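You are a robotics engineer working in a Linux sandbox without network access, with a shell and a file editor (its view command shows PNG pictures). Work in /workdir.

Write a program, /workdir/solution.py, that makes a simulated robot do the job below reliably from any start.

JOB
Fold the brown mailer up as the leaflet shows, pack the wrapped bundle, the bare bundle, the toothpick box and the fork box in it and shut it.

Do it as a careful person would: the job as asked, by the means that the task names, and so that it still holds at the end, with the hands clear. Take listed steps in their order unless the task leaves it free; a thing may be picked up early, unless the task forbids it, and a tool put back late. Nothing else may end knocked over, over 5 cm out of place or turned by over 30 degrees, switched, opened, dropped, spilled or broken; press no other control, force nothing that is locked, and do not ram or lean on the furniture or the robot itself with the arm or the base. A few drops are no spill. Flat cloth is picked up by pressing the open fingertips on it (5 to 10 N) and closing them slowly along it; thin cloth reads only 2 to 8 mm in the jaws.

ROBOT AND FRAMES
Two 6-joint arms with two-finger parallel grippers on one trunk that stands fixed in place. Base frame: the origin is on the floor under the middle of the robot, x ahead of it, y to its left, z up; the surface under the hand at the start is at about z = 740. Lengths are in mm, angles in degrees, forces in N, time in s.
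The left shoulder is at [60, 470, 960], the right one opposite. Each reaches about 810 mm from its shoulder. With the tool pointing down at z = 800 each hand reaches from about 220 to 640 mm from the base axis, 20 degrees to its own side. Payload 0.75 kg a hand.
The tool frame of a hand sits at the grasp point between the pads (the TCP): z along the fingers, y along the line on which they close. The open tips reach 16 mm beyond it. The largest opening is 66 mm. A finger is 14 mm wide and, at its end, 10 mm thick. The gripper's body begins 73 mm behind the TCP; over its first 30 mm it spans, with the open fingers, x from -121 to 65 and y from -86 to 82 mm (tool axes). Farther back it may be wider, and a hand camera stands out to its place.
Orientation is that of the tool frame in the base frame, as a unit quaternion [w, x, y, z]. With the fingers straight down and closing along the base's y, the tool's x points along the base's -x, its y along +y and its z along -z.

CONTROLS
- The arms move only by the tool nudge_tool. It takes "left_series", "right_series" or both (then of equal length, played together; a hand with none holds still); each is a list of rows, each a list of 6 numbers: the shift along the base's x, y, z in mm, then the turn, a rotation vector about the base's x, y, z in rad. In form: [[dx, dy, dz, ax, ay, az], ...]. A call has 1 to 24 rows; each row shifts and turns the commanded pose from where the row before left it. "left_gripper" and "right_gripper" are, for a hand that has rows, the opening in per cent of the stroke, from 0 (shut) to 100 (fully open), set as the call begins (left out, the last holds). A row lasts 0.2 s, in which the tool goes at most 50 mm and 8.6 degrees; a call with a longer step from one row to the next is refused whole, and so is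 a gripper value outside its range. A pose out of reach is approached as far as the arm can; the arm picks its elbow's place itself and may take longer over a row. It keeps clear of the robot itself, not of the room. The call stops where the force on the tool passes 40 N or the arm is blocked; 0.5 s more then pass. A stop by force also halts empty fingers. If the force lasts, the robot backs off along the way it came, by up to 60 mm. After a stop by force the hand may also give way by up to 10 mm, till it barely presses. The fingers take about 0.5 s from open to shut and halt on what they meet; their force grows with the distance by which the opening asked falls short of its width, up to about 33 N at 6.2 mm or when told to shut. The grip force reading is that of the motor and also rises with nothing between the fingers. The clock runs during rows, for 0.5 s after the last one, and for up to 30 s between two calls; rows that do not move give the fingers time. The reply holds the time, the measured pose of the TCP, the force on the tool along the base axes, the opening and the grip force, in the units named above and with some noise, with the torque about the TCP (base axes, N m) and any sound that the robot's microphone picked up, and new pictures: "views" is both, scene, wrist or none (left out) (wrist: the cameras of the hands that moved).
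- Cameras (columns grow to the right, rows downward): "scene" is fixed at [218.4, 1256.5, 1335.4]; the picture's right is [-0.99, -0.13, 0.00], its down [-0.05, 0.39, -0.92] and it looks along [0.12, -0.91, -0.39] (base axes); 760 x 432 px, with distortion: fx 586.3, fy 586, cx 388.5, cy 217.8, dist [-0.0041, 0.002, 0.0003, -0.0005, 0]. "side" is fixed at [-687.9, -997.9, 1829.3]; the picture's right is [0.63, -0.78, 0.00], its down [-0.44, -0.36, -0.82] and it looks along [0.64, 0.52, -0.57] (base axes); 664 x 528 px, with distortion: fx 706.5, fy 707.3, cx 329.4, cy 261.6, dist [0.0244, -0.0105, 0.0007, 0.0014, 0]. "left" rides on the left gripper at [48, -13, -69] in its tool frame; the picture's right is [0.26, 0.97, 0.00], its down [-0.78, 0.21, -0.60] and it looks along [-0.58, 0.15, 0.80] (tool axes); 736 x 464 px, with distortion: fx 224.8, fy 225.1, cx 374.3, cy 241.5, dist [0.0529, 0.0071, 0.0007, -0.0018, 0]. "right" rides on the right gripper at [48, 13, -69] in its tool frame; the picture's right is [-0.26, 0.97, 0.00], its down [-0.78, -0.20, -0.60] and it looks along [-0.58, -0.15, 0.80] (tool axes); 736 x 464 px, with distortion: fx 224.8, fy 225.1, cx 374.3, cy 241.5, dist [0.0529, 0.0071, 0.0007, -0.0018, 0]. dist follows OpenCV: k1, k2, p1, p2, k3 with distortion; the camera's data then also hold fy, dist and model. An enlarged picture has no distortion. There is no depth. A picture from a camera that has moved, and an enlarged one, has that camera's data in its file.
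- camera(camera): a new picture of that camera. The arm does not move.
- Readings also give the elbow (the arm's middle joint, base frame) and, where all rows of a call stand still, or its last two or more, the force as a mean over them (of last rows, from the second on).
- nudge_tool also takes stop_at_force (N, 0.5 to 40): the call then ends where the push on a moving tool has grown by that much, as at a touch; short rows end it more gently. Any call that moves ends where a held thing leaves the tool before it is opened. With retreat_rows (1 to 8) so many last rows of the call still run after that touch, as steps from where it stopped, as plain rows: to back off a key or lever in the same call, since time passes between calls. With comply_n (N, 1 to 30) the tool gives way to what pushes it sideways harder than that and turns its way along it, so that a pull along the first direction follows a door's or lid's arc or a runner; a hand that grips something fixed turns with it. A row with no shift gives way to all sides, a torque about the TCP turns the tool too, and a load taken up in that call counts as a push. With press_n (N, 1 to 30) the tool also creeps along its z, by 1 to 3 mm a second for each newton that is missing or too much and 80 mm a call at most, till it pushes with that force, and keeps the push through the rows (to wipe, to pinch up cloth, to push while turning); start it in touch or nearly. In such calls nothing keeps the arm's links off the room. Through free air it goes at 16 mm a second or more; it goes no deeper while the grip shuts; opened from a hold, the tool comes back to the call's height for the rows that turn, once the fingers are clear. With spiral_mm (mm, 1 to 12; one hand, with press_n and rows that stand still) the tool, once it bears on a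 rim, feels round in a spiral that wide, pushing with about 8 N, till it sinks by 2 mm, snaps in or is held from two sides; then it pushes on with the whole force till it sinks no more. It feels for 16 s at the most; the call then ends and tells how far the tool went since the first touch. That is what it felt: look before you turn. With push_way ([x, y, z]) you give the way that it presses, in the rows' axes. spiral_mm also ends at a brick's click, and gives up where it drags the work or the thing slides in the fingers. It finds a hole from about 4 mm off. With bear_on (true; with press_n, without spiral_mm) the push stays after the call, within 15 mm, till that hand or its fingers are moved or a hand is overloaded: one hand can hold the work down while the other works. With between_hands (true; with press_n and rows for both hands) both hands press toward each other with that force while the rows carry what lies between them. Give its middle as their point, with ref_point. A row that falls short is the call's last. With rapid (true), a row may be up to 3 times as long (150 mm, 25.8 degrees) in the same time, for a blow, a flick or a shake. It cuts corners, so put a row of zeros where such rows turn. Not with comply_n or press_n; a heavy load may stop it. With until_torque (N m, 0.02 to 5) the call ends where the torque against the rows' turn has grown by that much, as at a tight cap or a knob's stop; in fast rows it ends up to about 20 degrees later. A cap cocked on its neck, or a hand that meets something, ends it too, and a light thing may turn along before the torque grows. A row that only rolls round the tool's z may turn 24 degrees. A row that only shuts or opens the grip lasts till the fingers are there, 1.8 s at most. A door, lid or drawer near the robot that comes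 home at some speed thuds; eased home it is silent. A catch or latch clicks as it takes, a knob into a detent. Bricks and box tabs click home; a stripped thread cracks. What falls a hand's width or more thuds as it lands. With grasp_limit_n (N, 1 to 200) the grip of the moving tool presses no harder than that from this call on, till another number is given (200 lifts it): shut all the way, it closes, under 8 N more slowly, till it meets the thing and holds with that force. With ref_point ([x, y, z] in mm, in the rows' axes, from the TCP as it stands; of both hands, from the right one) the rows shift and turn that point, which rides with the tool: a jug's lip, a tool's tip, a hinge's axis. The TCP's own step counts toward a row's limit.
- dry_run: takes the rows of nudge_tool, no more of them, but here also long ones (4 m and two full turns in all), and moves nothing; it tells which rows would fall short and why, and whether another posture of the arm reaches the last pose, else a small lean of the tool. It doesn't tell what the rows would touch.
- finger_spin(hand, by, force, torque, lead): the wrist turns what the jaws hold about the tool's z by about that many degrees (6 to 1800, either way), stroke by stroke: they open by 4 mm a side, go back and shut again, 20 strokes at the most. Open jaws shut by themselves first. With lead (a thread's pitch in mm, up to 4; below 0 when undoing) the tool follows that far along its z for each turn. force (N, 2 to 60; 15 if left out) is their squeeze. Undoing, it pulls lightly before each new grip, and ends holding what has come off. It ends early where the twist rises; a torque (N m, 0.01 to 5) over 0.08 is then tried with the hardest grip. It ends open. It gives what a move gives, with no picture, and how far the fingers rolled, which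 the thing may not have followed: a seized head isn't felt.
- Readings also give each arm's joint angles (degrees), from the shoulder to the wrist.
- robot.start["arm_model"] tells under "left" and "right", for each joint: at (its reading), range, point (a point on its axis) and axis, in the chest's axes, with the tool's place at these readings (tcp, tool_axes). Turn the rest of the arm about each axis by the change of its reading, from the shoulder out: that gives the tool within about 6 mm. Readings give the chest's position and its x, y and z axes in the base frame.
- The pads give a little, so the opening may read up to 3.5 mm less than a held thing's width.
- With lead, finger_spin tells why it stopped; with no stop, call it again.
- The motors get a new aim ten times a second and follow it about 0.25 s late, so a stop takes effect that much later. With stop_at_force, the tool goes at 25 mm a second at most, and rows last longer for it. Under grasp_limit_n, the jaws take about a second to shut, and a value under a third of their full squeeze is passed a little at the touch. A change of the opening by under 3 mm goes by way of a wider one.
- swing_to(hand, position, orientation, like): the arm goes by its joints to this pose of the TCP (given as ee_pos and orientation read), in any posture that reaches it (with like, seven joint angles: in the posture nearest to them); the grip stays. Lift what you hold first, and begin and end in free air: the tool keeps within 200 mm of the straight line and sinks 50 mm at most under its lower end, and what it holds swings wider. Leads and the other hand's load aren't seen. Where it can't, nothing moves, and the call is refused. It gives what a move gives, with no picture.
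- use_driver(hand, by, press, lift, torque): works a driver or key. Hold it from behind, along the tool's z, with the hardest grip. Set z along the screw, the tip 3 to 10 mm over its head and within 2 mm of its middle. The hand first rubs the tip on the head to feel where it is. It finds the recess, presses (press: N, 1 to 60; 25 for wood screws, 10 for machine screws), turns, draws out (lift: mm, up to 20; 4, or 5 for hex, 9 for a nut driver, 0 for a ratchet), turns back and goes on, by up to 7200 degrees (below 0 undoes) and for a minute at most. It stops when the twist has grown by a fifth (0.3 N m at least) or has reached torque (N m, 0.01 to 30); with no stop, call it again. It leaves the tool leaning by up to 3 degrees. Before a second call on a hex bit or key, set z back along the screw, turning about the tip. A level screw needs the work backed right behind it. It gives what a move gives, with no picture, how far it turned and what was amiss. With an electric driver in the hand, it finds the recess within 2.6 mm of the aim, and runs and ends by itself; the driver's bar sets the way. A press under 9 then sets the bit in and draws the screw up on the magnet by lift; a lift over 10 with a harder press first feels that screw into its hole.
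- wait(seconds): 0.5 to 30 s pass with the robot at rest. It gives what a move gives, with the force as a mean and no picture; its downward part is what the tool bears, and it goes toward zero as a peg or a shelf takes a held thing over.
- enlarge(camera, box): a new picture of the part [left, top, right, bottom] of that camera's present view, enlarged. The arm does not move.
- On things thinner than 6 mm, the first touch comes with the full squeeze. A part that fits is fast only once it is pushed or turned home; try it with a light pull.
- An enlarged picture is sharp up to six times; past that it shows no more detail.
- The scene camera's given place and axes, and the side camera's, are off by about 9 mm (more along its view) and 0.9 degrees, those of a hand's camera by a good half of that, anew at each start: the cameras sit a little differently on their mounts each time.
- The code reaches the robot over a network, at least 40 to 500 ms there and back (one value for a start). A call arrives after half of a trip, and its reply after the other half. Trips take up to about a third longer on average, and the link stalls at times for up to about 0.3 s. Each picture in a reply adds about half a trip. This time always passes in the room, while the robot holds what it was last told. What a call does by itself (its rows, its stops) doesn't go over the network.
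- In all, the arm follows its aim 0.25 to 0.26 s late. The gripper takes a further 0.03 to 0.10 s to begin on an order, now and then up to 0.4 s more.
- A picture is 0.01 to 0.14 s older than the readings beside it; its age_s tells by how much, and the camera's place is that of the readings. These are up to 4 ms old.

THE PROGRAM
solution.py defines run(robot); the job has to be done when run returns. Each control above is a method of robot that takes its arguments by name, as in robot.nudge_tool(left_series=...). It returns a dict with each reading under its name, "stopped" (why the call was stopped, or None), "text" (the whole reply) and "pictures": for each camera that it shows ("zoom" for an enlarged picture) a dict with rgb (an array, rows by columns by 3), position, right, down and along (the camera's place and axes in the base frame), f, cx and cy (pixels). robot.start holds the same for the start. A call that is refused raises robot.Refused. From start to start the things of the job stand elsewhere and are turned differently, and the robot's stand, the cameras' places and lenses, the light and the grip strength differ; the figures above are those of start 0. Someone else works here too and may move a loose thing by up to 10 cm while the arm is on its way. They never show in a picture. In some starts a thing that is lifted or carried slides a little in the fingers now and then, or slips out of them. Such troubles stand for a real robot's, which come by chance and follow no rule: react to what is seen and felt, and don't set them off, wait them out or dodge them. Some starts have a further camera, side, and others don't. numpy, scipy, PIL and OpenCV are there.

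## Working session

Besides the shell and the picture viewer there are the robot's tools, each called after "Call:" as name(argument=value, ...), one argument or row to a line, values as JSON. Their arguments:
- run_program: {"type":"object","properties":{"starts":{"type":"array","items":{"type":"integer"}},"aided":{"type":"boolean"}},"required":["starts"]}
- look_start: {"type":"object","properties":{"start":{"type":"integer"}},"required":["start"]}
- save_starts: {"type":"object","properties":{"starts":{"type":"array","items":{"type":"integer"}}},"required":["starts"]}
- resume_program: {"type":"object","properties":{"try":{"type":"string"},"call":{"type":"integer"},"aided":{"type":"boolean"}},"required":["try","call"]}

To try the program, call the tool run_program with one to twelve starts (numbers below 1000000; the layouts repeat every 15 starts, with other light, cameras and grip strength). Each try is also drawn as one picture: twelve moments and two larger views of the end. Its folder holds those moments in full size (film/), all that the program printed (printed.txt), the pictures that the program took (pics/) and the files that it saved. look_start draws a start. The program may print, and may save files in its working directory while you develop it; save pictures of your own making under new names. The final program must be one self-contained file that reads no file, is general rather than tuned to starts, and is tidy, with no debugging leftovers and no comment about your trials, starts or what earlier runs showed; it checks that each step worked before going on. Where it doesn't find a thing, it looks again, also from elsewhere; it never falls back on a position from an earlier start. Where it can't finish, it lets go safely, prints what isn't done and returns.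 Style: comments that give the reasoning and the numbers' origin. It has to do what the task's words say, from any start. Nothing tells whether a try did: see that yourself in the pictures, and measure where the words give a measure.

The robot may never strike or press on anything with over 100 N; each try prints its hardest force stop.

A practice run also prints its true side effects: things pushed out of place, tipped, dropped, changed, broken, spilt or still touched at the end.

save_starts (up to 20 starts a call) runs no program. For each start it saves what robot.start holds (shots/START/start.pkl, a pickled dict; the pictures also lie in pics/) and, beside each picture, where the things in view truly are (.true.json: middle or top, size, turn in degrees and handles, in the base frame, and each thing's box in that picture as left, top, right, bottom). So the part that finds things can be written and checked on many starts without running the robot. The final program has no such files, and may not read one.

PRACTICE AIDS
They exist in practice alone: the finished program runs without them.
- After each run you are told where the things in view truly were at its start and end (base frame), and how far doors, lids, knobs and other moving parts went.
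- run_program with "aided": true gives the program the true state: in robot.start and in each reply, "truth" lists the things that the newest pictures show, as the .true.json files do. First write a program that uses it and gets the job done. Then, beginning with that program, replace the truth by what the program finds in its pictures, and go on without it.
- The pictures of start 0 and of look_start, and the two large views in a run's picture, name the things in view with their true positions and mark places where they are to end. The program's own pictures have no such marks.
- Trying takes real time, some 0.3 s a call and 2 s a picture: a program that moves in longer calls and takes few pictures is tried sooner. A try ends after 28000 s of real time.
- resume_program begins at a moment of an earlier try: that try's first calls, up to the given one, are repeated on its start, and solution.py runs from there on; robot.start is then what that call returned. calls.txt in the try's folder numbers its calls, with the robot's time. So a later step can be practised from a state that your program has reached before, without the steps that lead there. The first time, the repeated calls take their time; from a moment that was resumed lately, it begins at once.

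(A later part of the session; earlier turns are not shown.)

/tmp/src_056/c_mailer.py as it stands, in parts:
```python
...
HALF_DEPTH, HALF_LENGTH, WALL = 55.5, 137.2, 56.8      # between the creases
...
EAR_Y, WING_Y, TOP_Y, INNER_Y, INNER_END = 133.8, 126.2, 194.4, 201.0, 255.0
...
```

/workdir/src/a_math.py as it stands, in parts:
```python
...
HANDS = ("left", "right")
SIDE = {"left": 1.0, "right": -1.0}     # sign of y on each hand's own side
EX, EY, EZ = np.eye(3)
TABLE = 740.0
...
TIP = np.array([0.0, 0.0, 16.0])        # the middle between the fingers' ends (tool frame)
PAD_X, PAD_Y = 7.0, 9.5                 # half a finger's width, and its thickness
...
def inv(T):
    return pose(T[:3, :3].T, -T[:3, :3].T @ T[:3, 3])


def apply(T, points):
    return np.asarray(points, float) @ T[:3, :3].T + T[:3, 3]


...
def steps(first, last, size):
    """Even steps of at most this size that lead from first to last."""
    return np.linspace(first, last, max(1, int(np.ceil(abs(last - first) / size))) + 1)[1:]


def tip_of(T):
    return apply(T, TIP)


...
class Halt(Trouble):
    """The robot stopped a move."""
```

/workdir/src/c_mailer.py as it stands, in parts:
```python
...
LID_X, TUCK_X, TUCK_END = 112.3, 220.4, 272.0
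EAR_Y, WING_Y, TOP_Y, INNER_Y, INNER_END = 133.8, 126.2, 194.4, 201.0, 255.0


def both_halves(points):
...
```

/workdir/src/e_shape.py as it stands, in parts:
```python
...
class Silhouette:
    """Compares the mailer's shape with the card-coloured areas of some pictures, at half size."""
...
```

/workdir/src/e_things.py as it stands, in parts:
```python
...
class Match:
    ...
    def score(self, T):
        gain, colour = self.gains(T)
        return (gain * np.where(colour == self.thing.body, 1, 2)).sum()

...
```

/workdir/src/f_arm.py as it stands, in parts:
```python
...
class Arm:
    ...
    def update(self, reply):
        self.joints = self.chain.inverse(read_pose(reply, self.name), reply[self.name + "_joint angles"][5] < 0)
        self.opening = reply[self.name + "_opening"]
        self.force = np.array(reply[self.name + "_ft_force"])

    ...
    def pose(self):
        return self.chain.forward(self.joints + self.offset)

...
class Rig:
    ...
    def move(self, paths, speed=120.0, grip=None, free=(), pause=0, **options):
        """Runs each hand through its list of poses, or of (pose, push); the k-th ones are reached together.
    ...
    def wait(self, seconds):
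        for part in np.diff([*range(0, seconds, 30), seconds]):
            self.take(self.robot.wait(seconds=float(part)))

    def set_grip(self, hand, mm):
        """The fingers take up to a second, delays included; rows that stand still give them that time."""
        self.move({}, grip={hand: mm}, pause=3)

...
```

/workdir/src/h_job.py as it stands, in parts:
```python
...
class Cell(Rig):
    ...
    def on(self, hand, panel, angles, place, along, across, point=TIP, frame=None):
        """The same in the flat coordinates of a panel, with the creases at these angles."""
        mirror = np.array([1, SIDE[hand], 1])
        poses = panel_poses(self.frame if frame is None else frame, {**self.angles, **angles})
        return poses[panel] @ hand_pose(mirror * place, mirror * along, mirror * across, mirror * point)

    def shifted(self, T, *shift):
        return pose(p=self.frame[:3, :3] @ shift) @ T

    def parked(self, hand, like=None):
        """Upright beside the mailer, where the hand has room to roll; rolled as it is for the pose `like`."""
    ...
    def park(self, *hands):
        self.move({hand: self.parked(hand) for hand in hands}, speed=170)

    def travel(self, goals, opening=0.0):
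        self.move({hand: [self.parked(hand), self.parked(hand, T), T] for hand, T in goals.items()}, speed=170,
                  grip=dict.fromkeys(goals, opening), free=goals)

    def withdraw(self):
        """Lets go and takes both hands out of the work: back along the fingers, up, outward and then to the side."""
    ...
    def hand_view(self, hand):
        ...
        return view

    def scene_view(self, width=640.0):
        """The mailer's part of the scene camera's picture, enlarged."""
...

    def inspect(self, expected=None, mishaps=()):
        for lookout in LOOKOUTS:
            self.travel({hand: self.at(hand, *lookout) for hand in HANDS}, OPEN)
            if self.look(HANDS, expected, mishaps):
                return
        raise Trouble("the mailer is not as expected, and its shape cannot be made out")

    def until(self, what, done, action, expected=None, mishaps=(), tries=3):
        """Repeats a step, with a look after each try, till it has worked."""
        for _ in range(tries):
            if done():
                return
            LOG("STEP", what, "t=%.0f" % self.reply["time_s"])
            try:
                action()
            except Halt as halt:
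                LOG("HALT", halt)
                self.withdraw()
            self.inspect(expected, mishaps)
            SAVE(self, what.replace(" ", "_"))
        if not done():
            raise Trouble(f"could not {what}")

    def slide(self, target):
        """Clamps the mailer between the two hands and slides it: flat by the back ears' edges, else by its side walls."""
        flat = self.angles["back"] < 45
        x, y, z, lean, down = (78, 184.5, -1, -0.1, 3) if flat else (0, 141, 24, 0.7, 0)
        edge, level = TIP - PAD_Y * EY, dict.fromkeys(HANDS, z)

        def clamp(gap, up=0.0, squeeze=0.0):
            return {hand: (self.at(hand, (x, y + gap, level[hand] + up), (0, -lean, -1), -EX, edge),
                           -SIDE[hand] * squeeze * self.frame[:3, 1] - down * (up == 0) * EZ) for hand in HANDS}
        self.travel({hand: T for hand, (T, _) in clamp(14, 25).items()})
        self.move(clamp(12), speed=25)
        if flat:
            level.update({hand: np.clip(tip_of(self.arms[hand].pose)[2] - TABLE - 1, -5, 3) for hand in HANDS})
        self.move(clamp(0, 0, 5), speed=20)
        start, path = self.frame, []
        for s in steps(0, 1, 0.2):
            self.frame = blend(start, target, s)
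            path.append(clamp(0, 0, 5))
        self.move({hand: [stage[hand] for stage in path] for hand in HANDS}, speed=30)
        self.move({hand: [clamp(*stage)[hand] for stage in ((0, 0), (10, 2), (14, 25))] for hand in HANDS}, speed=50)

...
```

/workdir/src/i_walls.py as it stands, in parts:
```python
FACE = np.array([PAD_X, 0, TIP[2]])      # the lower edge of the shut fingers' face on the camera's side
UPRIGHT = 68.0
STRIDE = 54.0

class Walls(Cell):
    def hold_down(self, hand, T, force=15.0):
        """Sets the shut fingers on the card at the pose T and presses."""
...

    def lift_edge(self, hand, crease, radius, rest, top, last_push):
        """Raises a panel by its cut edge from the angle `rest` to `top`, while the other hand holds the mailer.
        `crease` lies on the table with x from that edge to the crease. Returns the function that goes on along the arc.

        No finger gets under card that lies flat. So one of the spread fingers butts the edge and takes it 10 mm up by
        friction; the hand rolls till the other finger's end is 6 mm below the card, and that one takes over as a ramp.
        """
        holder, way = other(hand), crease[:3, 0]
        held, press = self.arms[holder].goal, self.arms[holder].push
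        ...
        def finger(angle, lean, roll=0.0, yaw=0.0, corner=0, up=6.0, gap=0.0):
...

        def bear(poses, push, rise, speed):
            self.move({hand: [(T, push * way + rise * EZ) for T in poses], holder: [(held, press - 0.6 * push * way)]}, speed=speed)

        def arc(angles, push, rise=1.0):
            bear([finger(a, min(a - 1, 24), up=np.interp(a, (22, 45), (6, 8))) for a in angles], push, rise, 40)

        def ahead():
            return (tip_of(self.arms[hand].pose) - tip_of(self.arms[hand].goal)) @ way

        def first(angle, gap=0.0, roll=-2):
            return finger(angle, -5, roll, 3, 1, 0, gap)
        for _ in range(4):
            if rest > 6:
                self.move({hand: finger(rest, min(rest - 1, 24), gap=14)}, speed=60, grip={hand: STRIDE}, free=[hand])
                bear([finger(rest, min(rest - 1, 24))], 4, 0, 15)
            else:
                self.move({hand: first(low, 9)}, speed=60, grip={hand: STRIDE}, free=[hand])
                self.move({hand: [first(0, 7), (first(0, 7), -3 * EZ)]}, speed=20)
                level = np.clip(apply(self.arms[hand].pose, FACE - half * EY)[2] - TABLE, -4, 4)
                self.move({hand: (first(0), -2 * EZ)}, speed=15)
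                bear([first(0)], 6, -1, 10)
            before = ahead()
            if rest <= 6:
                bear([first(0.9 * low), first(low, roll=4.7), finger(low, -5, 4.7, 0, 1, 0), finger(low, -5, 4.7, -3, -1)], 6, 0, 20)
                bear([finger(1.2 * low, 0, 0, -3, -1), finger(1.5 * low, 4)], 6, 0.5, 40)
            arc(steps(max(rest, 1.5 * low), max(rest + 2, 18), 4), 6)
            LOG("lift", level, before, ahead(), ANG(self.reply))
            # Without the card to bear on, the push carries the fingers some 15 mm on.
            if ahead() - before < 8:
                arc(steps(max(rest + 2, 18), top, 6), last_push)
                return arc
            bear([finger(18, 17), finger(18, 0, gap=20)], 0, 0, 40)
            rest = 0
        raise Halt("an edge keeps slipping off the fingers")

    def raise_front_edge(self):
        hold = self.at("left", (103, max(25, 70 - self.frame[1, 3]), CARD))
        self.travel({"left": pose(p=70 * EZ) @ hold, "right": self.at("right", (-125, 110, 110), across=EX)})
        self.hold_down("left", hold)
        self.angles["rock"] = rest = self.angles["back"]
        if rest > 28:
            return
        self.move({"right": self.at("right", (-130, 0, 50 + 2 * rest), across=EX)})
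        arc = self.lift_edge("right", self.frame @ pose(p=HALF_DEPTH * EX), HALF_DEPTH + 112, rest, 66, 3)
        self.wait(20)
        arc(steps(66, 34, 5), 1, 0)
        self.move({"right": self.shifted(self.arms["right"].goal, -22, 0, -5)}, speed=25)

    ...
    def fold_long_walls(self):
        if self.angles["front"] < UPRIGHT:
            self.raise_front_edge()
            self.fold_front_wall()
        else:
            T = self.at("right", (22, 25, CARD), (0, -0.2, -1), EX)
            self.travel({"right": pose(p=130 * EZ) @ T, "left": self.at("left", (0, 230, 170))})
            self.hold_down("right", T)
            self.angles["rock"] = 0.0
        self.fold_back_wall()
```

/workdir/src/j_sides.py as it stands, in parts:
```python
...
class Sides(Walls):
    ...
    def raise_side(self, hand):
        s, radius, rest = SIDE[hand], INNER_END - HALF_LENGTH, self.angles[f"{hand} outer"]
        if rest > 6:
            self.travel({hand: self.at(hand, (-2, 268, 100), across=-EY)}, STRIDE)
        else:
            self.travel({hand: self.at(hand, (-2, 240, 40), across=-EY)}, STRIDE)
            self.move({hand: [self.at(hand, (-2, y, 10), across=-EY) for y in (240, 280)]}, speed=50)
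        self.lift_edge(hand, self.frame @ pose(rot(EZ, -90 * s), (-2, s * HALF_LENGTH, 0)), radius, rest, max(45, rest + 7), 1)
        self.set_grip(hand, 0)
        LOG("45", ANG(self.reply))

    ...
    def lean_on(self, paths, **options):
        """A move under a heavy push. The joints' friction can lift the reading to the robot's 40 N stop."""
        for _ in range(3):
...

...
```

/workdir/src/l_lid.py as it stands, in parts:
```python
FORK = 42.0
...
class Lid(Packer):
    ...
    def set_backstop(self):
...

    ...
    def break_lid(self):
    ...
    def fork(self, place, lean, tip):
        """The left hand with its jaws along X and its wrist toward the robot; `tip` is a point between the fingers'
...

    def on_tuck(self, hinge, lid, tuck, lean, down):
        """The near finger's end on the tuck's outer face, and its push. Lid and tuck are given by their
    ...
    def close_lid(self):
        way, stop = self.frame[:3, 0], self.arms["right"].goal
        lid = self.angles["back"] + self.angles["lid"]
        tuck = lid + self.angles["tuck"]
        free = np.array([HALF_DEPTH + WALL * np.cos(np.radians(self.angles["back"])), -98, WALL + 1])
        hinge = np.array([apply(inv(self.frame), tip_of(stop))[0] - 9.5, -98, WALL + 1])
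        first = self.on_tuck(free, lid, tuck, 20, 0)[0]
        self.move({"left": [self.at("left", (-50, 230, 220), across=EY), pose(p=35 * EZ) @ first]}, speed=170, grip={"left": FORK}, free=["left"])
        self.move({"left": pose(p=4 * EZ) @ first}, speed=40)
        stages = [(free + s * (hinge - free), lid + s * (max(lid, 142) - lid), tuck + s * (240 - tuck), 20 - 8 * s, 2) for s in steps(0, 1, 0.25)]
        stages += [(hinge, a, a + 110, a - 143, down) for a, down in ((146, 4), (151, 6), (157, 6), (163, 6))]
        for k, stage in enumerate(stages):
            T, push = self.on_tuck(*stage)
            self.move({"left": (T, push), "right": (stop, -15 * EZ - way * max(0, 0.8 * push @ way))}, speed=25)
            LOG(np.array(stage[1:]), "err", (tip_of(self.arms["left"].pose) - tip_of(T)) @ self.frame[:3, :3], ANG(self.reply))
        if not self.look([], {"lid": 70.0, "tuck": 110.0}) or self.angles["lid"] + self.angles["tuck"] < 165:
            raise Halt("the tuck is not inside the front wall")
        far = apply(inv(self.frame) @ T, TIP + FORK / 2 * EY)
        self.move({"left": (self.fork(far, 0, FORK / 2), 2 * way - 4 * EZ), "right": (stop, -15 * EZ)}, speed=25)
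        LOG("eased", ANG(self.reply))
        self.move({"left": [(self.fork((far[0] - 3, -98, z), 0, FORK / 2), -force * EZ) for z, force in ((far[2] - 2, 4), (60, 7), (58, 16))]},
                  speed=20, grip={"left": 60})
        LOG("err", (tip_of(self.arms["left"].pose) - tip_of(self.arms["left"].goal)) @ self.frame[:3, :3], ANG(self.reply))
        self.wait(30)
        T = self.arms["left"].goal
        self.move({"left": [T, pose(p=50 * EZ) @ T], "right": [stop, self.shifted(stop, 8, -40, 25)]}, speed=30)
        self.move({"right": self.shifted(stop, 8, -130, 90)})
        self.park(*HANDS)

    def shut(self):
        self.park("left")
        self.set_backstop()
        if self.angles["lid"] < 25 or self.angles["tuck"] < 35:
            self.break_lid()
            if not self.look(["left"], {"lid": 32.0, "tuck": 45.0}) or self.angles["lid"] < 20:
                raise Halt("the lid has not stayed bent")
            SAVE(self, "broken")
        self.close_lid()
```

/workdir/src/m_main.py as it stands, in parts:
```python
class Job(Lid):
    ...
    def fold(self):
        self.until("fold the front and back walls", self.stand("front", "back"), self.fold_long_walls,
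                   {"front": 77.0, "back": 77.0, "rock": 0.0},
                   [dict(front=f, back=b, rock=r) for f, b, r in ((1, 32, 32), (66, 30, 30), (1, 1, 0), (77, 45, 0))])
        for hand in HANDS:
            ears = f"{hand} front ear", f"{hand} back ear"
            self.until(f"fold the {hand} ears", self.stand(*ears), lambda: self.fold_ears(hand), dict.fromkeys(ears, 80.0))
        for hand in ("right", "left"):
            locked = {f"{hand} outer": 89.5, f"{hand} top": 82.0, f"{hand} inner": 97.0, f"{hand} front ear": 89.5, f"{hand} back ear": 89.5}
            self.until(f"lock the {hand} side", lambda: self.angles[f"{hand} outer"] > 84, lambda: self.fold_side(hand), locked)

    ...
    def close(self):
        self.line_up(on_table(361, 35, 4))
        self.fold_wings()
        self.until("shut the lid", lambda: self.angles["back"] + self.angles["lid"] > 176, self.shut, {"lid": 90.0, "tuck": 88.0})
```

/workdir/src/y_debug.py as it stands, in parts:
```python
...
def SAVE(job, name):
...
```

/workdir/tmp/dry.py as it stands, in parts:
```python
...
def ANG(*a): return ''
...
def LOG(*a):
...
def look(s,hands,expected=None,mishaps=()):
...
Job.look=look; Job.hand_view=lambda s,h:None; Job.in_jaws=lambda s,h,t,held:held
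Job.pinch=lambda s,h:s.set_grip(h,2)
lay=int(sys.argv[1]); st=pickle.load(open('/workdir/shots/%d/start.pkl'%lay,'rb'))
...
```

```bash
cd /workdir; python3 - <<'E'
s=open('src/i_walls.py').read()
s=s.replace("STRIDE = 54.0","STRIDE = 46.0")
s=s.replace("def lift_edge(self, hand, crease, radius, rest, top, last_push):","def lift_edge(self, hand, crease, radius, rest, top, push):")
a=s.index("        def ahead():"); b=s.index("    def raise_front_edge(")
s=s[:a]+'''        def first(angle, gap=0.0, roll=-2):
            return finger(angle, -5, roll, 3, 1, 0, gap)

        def ahead():
            """Without card to bear on, each newton of the push carries the fingers about 2.5 mm on."""
            return (tip_of(self.arms[hand].pose) - tip_of(self.arms[hand].goal)) @ way

        def walk():
            nonlocal level, radius
            self.move({hand: first(low, 9)}, speed=60, grip={hand: STRIDE}, free=[hand])
            self.move({hand: [first(0, 7), (first(0, 7), -7 * EZ)]}, speed=20)
            level = np.clip(apply(self.arms[hand].pose, FACE - half * EY)[2] - TABLE, -6, 4)
            self.move({hand: [(first(0, 7), -2 * EZ), (first(0), -2 * EZ)]}, speed=15)
            bear([first(0)], push, -1, 10)
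            LOG("butt", level, ahead())
            if ahead() > 1.5 * push:
                return False
            radius -= np.clip(ahead(), -3, 3)
            bear([first(0.9 * low), first(low, roll=5.3), finger(low, -5, 5.3, 0, 1, 0), finger(low, -5, 5.3, -3, -1)], push, 0, 20)
            bear([finger(1.2 * low, 0, 0, -3, -1), finger(1.6 * low, 4)], push, 0.5, 40)
            LOG("lift", ahead(), ANG(self.reply))
            return ahead() < 1.5 * push
        if rest > 6:
            self.move({hand: finger(rest, min(rest - 1, 24), gap=14)}, speed=60, grip={hand: STRIDE}, free=[hand])
            bear([finger(rest, min(rest - 1, 24))], push / 2, 0, 15)
        else:
            for _ in range(4):
                if walk():
                    break
                bear([finger(2 * low, 0), finger(2 * low, 0, gap=14)], 0, 0, 40)
            else:
                raise Halt("an edge keeps slipping off the fingers")
        angles = steps(max(rest, 1.6 * low), top, 5)
        arc(angles, np.interp(angles, (10, 30), (0.7 * push, push - 3)))
        return arc

'''+s[b:]
s=s.replace('''        def bear(poses, push, rise, speed):
            self.move({hand: [(T, push * way + rise * EZ) for T in poses], holder: [(held, press - 0.6 * push * way)]}, speed=speed)

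        def arc(angles, push, rise=1.0):
            bear([finger(a, min(a - 1, 24), up=np.interp(a, (22, 45), (6, 8))) for a in angles], push, rise, 40)
''','''        def bear(poses, forces, rise, speed):
            forces = np.broadcast_to(forces, len(poses))
            self.move({hand: [(T, force * way + rise * EZ) for T, force in zip(poses, forces)],
                       holder: [(held, press - 0.6 * force * way) for force in forces]}, speed=speed)

        def arc(angles, forces, rise=1.0):
            bear([finger(a, min(a - 1, 24), up=np.interp(a, (22, 45), (6, 8))) for a in angles], forces, rise, 40)
''')
s=s.replace("HALF_DEPTH + 112, rest, 66, 3)","HALF_DEPTH + 112, rest, 66, 6)")
s=s.replace('''        if self.angles["front"] < UPRIGHT:
            self.raise_front_edge()''','''        if self.angles["front"] < UPRIGHT or self.angles["rock"] > 4:
            self.raise_front_edge()''')
s=s.replace('''            self.hold_down("right", T)
            self.angles["rock"] = 0.0
''','''            self.hold_down("right", T)
''')
open('src/i_walls.py','w').write(s)

s=open('src/j_sides.py').read()
s=s.replace("SIDE[hand], INNER_END - HALF_LENGTH, self.angles","SIDE[hand], INNER_END + TAB - HALF_LENGTH, self.angles")
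s=s.replace("(-2, 268, 100)","(0, 271, 100)").replace("(-2, 240, 40)","(0, 240, 40)").replace("(-2, y, 10), across=-EY) for y in (240, 280)","(0, y, 10), across=-EY) for y in (240, 282)")
s=s.replace('''(-2, s * HALF_LENGTH, 0)), radius, rest, max(45, rest + 7), 1)
        self.set_grip(hand, 0)''','''s * HALF_LENGTH * EY), radius, rest, max(45, rest + 7), 4)
        if rest < 20 and not self.shows(hand, {f"{hand} outer": 36.0, f"{hand} top": 10.0, f"{hand} inner": 10.0}):
            raise Halt("the side flap has slipped off the fingers")
        self.set_grip(hand, 0)''')
open('src/j_sides.py','w').write(s)
s=open('src/c_mailer.py').read()
s=s.replace("133.8, 126.2, 194.4, 201.0, 255.0\n","133.8, 126.2, 194.4, 201.0, 255.0\nTAB = 3.0\n")
open('src/c_mailer.py','w').write(s)

s=open('src/h_job.py').read()
s=s.replace('''    def inspect(''','''    def shows(self, hand, angles):
        """Whether the pictures fit these angles better than those last measured."""
        shape = Silhouette([self.hand_view(hand), self.scene_view()], self.frame)
        LOG("shows", shape.score((self.frame, {**self.angles, **angles})) - shape.score((self.frame, self.angles)), ANG(self.robot.last))
        return shape.score((self.frame, {**self.angles, **angles})) > shape.score((self.frame, self.angles))

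    def inspect(''')
s=s.replace('''        self.move(clamp(12), speed=25)
        if flat:
            level.update({hand: np.clip(tip_of(self.arms[hand].pose)[2] - TABLE - 1, -5, 3) for hand in HANDS})
        self.move(clamp(0, 0, 5), speed=20)''','''        self.move({hand: (T, 2.5 * push) for hand, (T, push) in clamp(12).items()}, speed=25)
        if flat:
            level.update({hand: np.clip(apply(self.arms[hand].pose, TIP - SIDE[hand] * PAD_Y * EY)[2] - TABLE, -6, 3) for hand in HANDS})
        self.move({hand: [clamp(12)[hand], clamp(0, 0, 5)[hand]] for hand in HANDS}, speed=20)
        LOG("clamp", level["left"], level["right"], *[(tip_of(a.pose) - tip_of(a.goal)) @ self.frame[:3, :3] for a in self.arms.values()])''')
s=s.replace('''            except Halt as halt:
                LOG("HALT", halt)
                self.withdraw()
            self.inspect(expected, mishaps)''','''            except Trouble as halt:
                LOG("HALT", halt)
                self.withdraw()
            self.inspect(expected, mishaps)''')
open('src/h_job.py','w').write(s)

s=open('src/m_main.py').read()
s=s.replace('''f"{hand} top": 82.0, f"{hand} inner": 97.0,''','''f"{hand} top": 84.0, f"{hand} inner": 95.0, "front": 83.5, "back": 83.5,''')
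s=s.replace('''self.angles["lid"] > 176, self.shut, {"lid": 90.0, "tuck": 88.0})''','''self.angles["lid"] > 174, self.shut,
                   {"lid": 91.0, "tuck": 88.0}, [{"lid": 70.0, "tuck": 100.0}, {"lid": 48.0, "tuck": 60.0}], 4)''')
open('src/m_main.py','w').write(s)

s=open('src/l_lid.py').read()
a=s.index("        for k, stage in enumerate(stages):"); b=s.index("    def shut(self):")
s=s[:a]+'''        for stage in stages:
            T, push = self.on_tuck(*stage)
            self.lean_on({"left": (T, push), "right": (stop, -15 * EZ - way * max(0, 0.8 * push @ way))}, speed=25)
            LOG(np.array(stage[1:]), "err", (tip_of(self.arms["left"].pose) - tip_of(T)) @ self.frame[:3, :3], ANG(self.reply))
        if not self.look([], {"lid": 72.0, "tuck": 104.0}) or self.angles["lid"] + self.angles["tuck"] < 165:
            raise Halt("the tuck is not inside the front wall")
        far = apply(inv(self.frame) @ self.arms["left"].pose, TIP + FORK / 2 * EY)
        self.lean_on({"left": (self.fork(far, 0, FORK / 2), 2 * way - 6 * EZ), "right": (stop, -15 * EZ)}, speed=25)
        LOG("eased", far, ANG(self.reply))
        self.press_lid(far, FORK / 2, 60)

    def press_lid(self, place, tip, opening):
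        for z, force in ((place[2] - 2, 5), (60, 7), (58, 16)):
            self.lean_on({"left": (self.fork((place[0] - 3, place[1], z), 0, tip), -force * EZ)}, speed=20, grip={"left": opening})
        LOG("err", (tip_of(self.arms["left"].pose) - tip_of(self.arms["left"].goal)) @ self.frame[:3, :3], ANG(self.reply))
        self.wait(30)
        T = self.arms["left"].goal
        self.lean_on({"left": T}, speed=30)
        self.lean_on({"left": pose(p=50 * EZ) @ T}, speed=30)

'''+s[b:]
a=s.index("    def shut(self):")
s=s[:a]+'''    def shut(self):
        self.park("left")
        if self.angles["back"] + self.angles["lid"] > 154 and self.angles["lid"] + self.angles["tuck"] > 160:
            self.travel({"left": self.fork((-20, -20, 125), 0, 0), "right": self.parked("right")})
            self.press_lid((-20, -20, 100), 0, 0)
            return
        self.set_backstop()
        stop = self.arms["right"].goal
        if self.angles["lid"] < 25 or self.angles["tuck"] < 35:
            self.break_lid()
            if not self.look(["left"], {"lid": 32.0, "tuck": 45.0}) or self.angles["lid"] < 20:
                raise Halt("the lid has not stayed bent")
            SAVE(self, "broken")
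        self.close_lid()
        self.move({"right": [stop, self.shifted(stop, 8, -40, 25)]}, speed=30)
        self.move({"right": self.shifted(stop, 8, -130, 90)})
'''
s=s.replace('''        stages = [(free + s * (hinge - free), lid + s * (max(lid, 142) - lid), tuck + s * (240 - tuck), 20 - 8 * s, 2) for s in steps(0, 1, 0.25)]
        stages += [(hinge, a, a + 110, a - 143, down) for a, down in ((146, 4), (151, 6), (157, 6), (163, 6))]''','''        stages = [(free + s * (hinge - free), lid + s * (142 - lid), tuck + s * (240 - tuck), 20 - 8 * s, 2) for s in steps(0, 1, 0.25)]
        stages += [(hinge, a, a + 110, a - 143, down) for a, down in ((146, 4), (151, 6), (157, 6), (163, 6))]''')
open('src/l_lid.py','w').write(s)
E
sed -i 's/^Job.pinch=/Job.shows=lambda *a:True\nJob.pinch=/' tmp/dry.py
python3 tmp/dry.py 13 2>&1 | grep -v STEP | cut -c1-200| tail -12; ./build.sh exp/full.py; cat src/e_things.py
(nohup sh -c 'for i in $(seq 1 40); do sleep 30; top -bn1 | head -14 | tail -12; done' > tmp/top.txt 2>&1 &)
```

```text
  NEAR fold_long_walls:fold_back_wall:128 #35 L d405/table 23@0/5
  NEAR <lambda>:fold_ears:36 #67 L rail/table 24@4/5
  NEAR <lambda>:fold_ears:36 #87 R rail/table 25@4/5
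  NEAR pack:put:81 #182 L rail/front 2@10/11
  NEAR <lambda>:slide:136 #233 L d405/left wing 1@0/5
  NEAR shut:set_backstop:69 #280 R d405/table 22@8/9
  NEAR close_lid:lean_on:91 #300 L cube/tuck 2@9/10
  NEAR close_lid:lean_on:91 #301 L cube/tuck 0@2/6
  NEAR close_lid:lean_on:91 #302 L rail/tuck 0@5/7; L cube/tuck 0@0/7
  NEAR close_lid:lean_on:91 #303 L rail/tuck 0@0/7; L cube/tuck 0@0/7
  NEAR until:shut:149 #310 R d405/table 22@0/13
calls 313 time 1187.199999999999


# ---------------------------------------------------------------------------
# The four things. Each is a painted cuboid; its frame has x along it and its origin in its middle.
# ---------------------------------------------------------------------------
# Colours as (warm, green) above the bare table's, read from wrist pictures, and the share to which blur may pale them.
COLOURS = {"table": (0.01, 0.005, 0), "card": (0.42, 0.02, 0.5), "white": (-0.1, -0.035, 0.9), "purple": (-0.06, -0.22, 0.7),
           "orange": (0.58, 0.03, 0.9), "bamboo": (0.52, 0.115, 0.5), "red": (0.86, -0.44, 0.6), "green": (-0.24, 0.36, 0.5),
           "yellow": (1.3, 0.45, 0.37), "blue": (-1.4, -0.1, 0.25)}
LABEL = len(COLOURS)


class Thing:
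    def __init__(self, name, hand, size, body, mark, mark_span=None, dot=None):
        self.name, self.hand, self.size = name, hand, np.array(size, float)
        self.body, self.mark = list(COLOURS).index(body), list(COLOURS).index(mark)
        self.mark_span, self.dot = mark_span, dot

    def paint(self, points):
        """The colour numbers of points on the surface. The boxes bear a pale label inside a 4.5 mm rim."""
        x, y, z = points.T
        colour = np.full(len(points), self.body)
        top = z > self.size[2] / 2 - 0.01
        if self.mark_span:
            colour[(x > self.mark_span[0]) & (x < self.mark_span[1])] = self.mark
        else:
            colour[top & (np.abs(points[:, :2]) < self.size[:2] / 2 - 4.5).all(1)] = LABEL
        if self.dot:
            colour[top & (np.hypot(x - self.dot, y) < 7.7)] = list(COLOURS).index("orange")
        return colour

    def hits(self, T, eye, rays):
        """Which rays meet the thing at the pose T, and the colours there."""
        o, d = (eye - T[:3, 3]) @ T[:3, :3], rays @ T[:3, :3] + 1e-9
        middle, half = -o / d, np.abs(self.size / 2 / d)
        enter = (middle - half).max(1)
        hit = (enter < (middle + half).min(1)) & (enter > 0)
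        return hit, self.paint(o + enter[hit, None] * d[hit])

    def corners(self, T, room=0.0):
        signs = np.array([(x, y, z) for x in np.linspace(-1, 1, 9) for y in (-1, 1) for z in (-1, 1)])
        return apply(T, signs * (self.size / 2 + room))


# Sizes and markings (mm) as measured on rectified pictures, in the order of packing.
THINGS = [Thing("wrapped bundle", "left", (240, 26, 20), "white", "purple", (-121, -79), dot=-46.5),
          Thing("bare bundle", "right", (205, 25, 20), "bamboo", "red", (5, 35)),
          Thing("toothpick box", "left", (72, 40, 20), "green", "green"),
          Thing("fork box", "right", (98, 40, 20), "yellow", "yellow")]


def colour_shares(view, pixels, tint):
    """For each pixel, how likely each colour is; all zero where it is too dark to tell."""
    chroma = np.stack([sample(view.warm, pixels), sample(view.green, pixels)], -1) - tint
    full, palest = np.hsplit(np.array(list(COLOURS.values()), np.float32), [2])
    nearest = np.clip(chroma @ full.T / (full ** 2).sum(1), palest[:, 0], 1)[..., None] * full
    odds = (1 + ((chroma[..., None, :] - nearest) ** 2).sum(-1) / 0.05 ** 2) ** -3
    return odds / odds.sum(-1, keepdims=True) * (sample(view.light, pixels) > view.dark - 0.3)[..., None]


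class Match:
    """Scores poses of a thing, near some first ones, by the pixels that they would explain in some pictures."""

    def __init__(self, thing, views, poses, room):
        self.thing, self.parts = thing, []
        for view in views:
            pixels, depth = view.project(np.concatenate([thing.corners(T, room) for T in poses]))
            mask = np.zeros(view.size[::-1], np.uint8)
            if (depth > 10).any():
                cv2.fillConvexPoly(mask, cv2.convexHull(np.clip(pixels[depth > 10], -9999, 9999).astype(np.int32)), 1)
            pixels = np.argwhere(mask)[:, ::-1].astype(float)
            pixels = pixels[np.random.default_rng(0).permutation(len(pixels))[:9000]]
            share = colour_shares(view, pixels, view.tint)
            lit = share.sum(1) > 0
            gain = np.column_stack([share - 0.4, -0.5 * share[:, thing.mark]])[lit]
            self.parts.append((view.pose[:3, 3], view.rays(pixels[lit]), gain))

    def gains(self, T):
        found = [(gain[hit, colour], colour) for eye, rays, gain in self.parts for hit, colour in [self.thing.hits(T, eye, rays)]]
        return [np.concatenate(column) for column in zip(*found)]

    def score(self, T):
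        gain, colour = self.gains(T)
        return (gain * np.where(colour == self.thing.body, 1, 2)).sum()

    def quality(self, T):
        """The lesser of the shares of the body and of the markings that have their colours."""
        gain, colour = self.gains(T)
        groups = [gain[colour == self.thing.body], gain[(colour != self.thing.body) & (colour != LABEL)]][:2 if self.thing.mark_span else 1]
        return min(group.mean() + 0.4 if len(group) > 12 else 0.0 for group in groups)

    def refine(self, T, moves):
        """The best pose within the span of these first moves (rows of shift and turn in the thing's frame)."""
        for scale in (1.0, 0.4):
            def moved(x):
                return T @ twist(scale * x @ moves)
            corner = np.vstack([np.zeros(len(moves)), np.eye(len(moves))])
            T = moved(minimize(lambda x: -self.score(moved(x)), corner[0], method="Nelder-Mead",
                               options={"initial_simplex": corner, "xatol": 0.05, "fatol": np.inf}).x)
        return T


LYING = np.diag(spread(6, 5))[[0, 1, 5]]
IN_JAWS = np.diag(spread(4, 3))[[0, 1, 2, 4]]


def find_thing(thing, view, level, guess=None):
    """The thing's pose, lying flat on that level, and how well it fits. The search starts at the guess, then
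    at its marking's colour."""
    cell, corner = 2.5, np.array([220.0, -640.0])
    grid = np.stack(np.meshgrid(corner[0] + cell * np.arange(220), corner[1] + cell * np.arange(512), [level + thing.size[2]]), -1)[:, :, 0]
    pixels, depth = view.project(grid)
    marked = (colour_shares(view, pixels, view.tint)[..., thing.mark] > 0.5) & view.inside(pixels) & (depth > 20)
    _, _, stats, middles = cv2.connectedComponentsWithStats(cv2.dilate(marked.astype(np.uint8), np.ones((5, 5), np.uint8)))
    firsts = [] if guess is None else [guess]
    for k in 1 + np.argsort(-stats[1:, cv2.CC_STAT_AREA])[:3]:
        centre = np.append(corner + cell * middles[k], level + thing.size[2] / 2)
        turns = [pose(rot(EZ, yaw), centre) @ pose(p=-np.mean(thing.mark_span or 0) * EX) for yaw in range(0, 360, 5)]
        firsts.append(max(turns, key=Match(thing, [view], turns, 0).score))
    best = (None, 0.0)
    for T in firsts:
        match = Match(thing, [view], [T], 16)
        T = match.refine(T, LYING)
        best = max(best, (T, match.quality(T)), key=lambda found: found[1])
        if best[1] > 0.7:
            break
    return best
```

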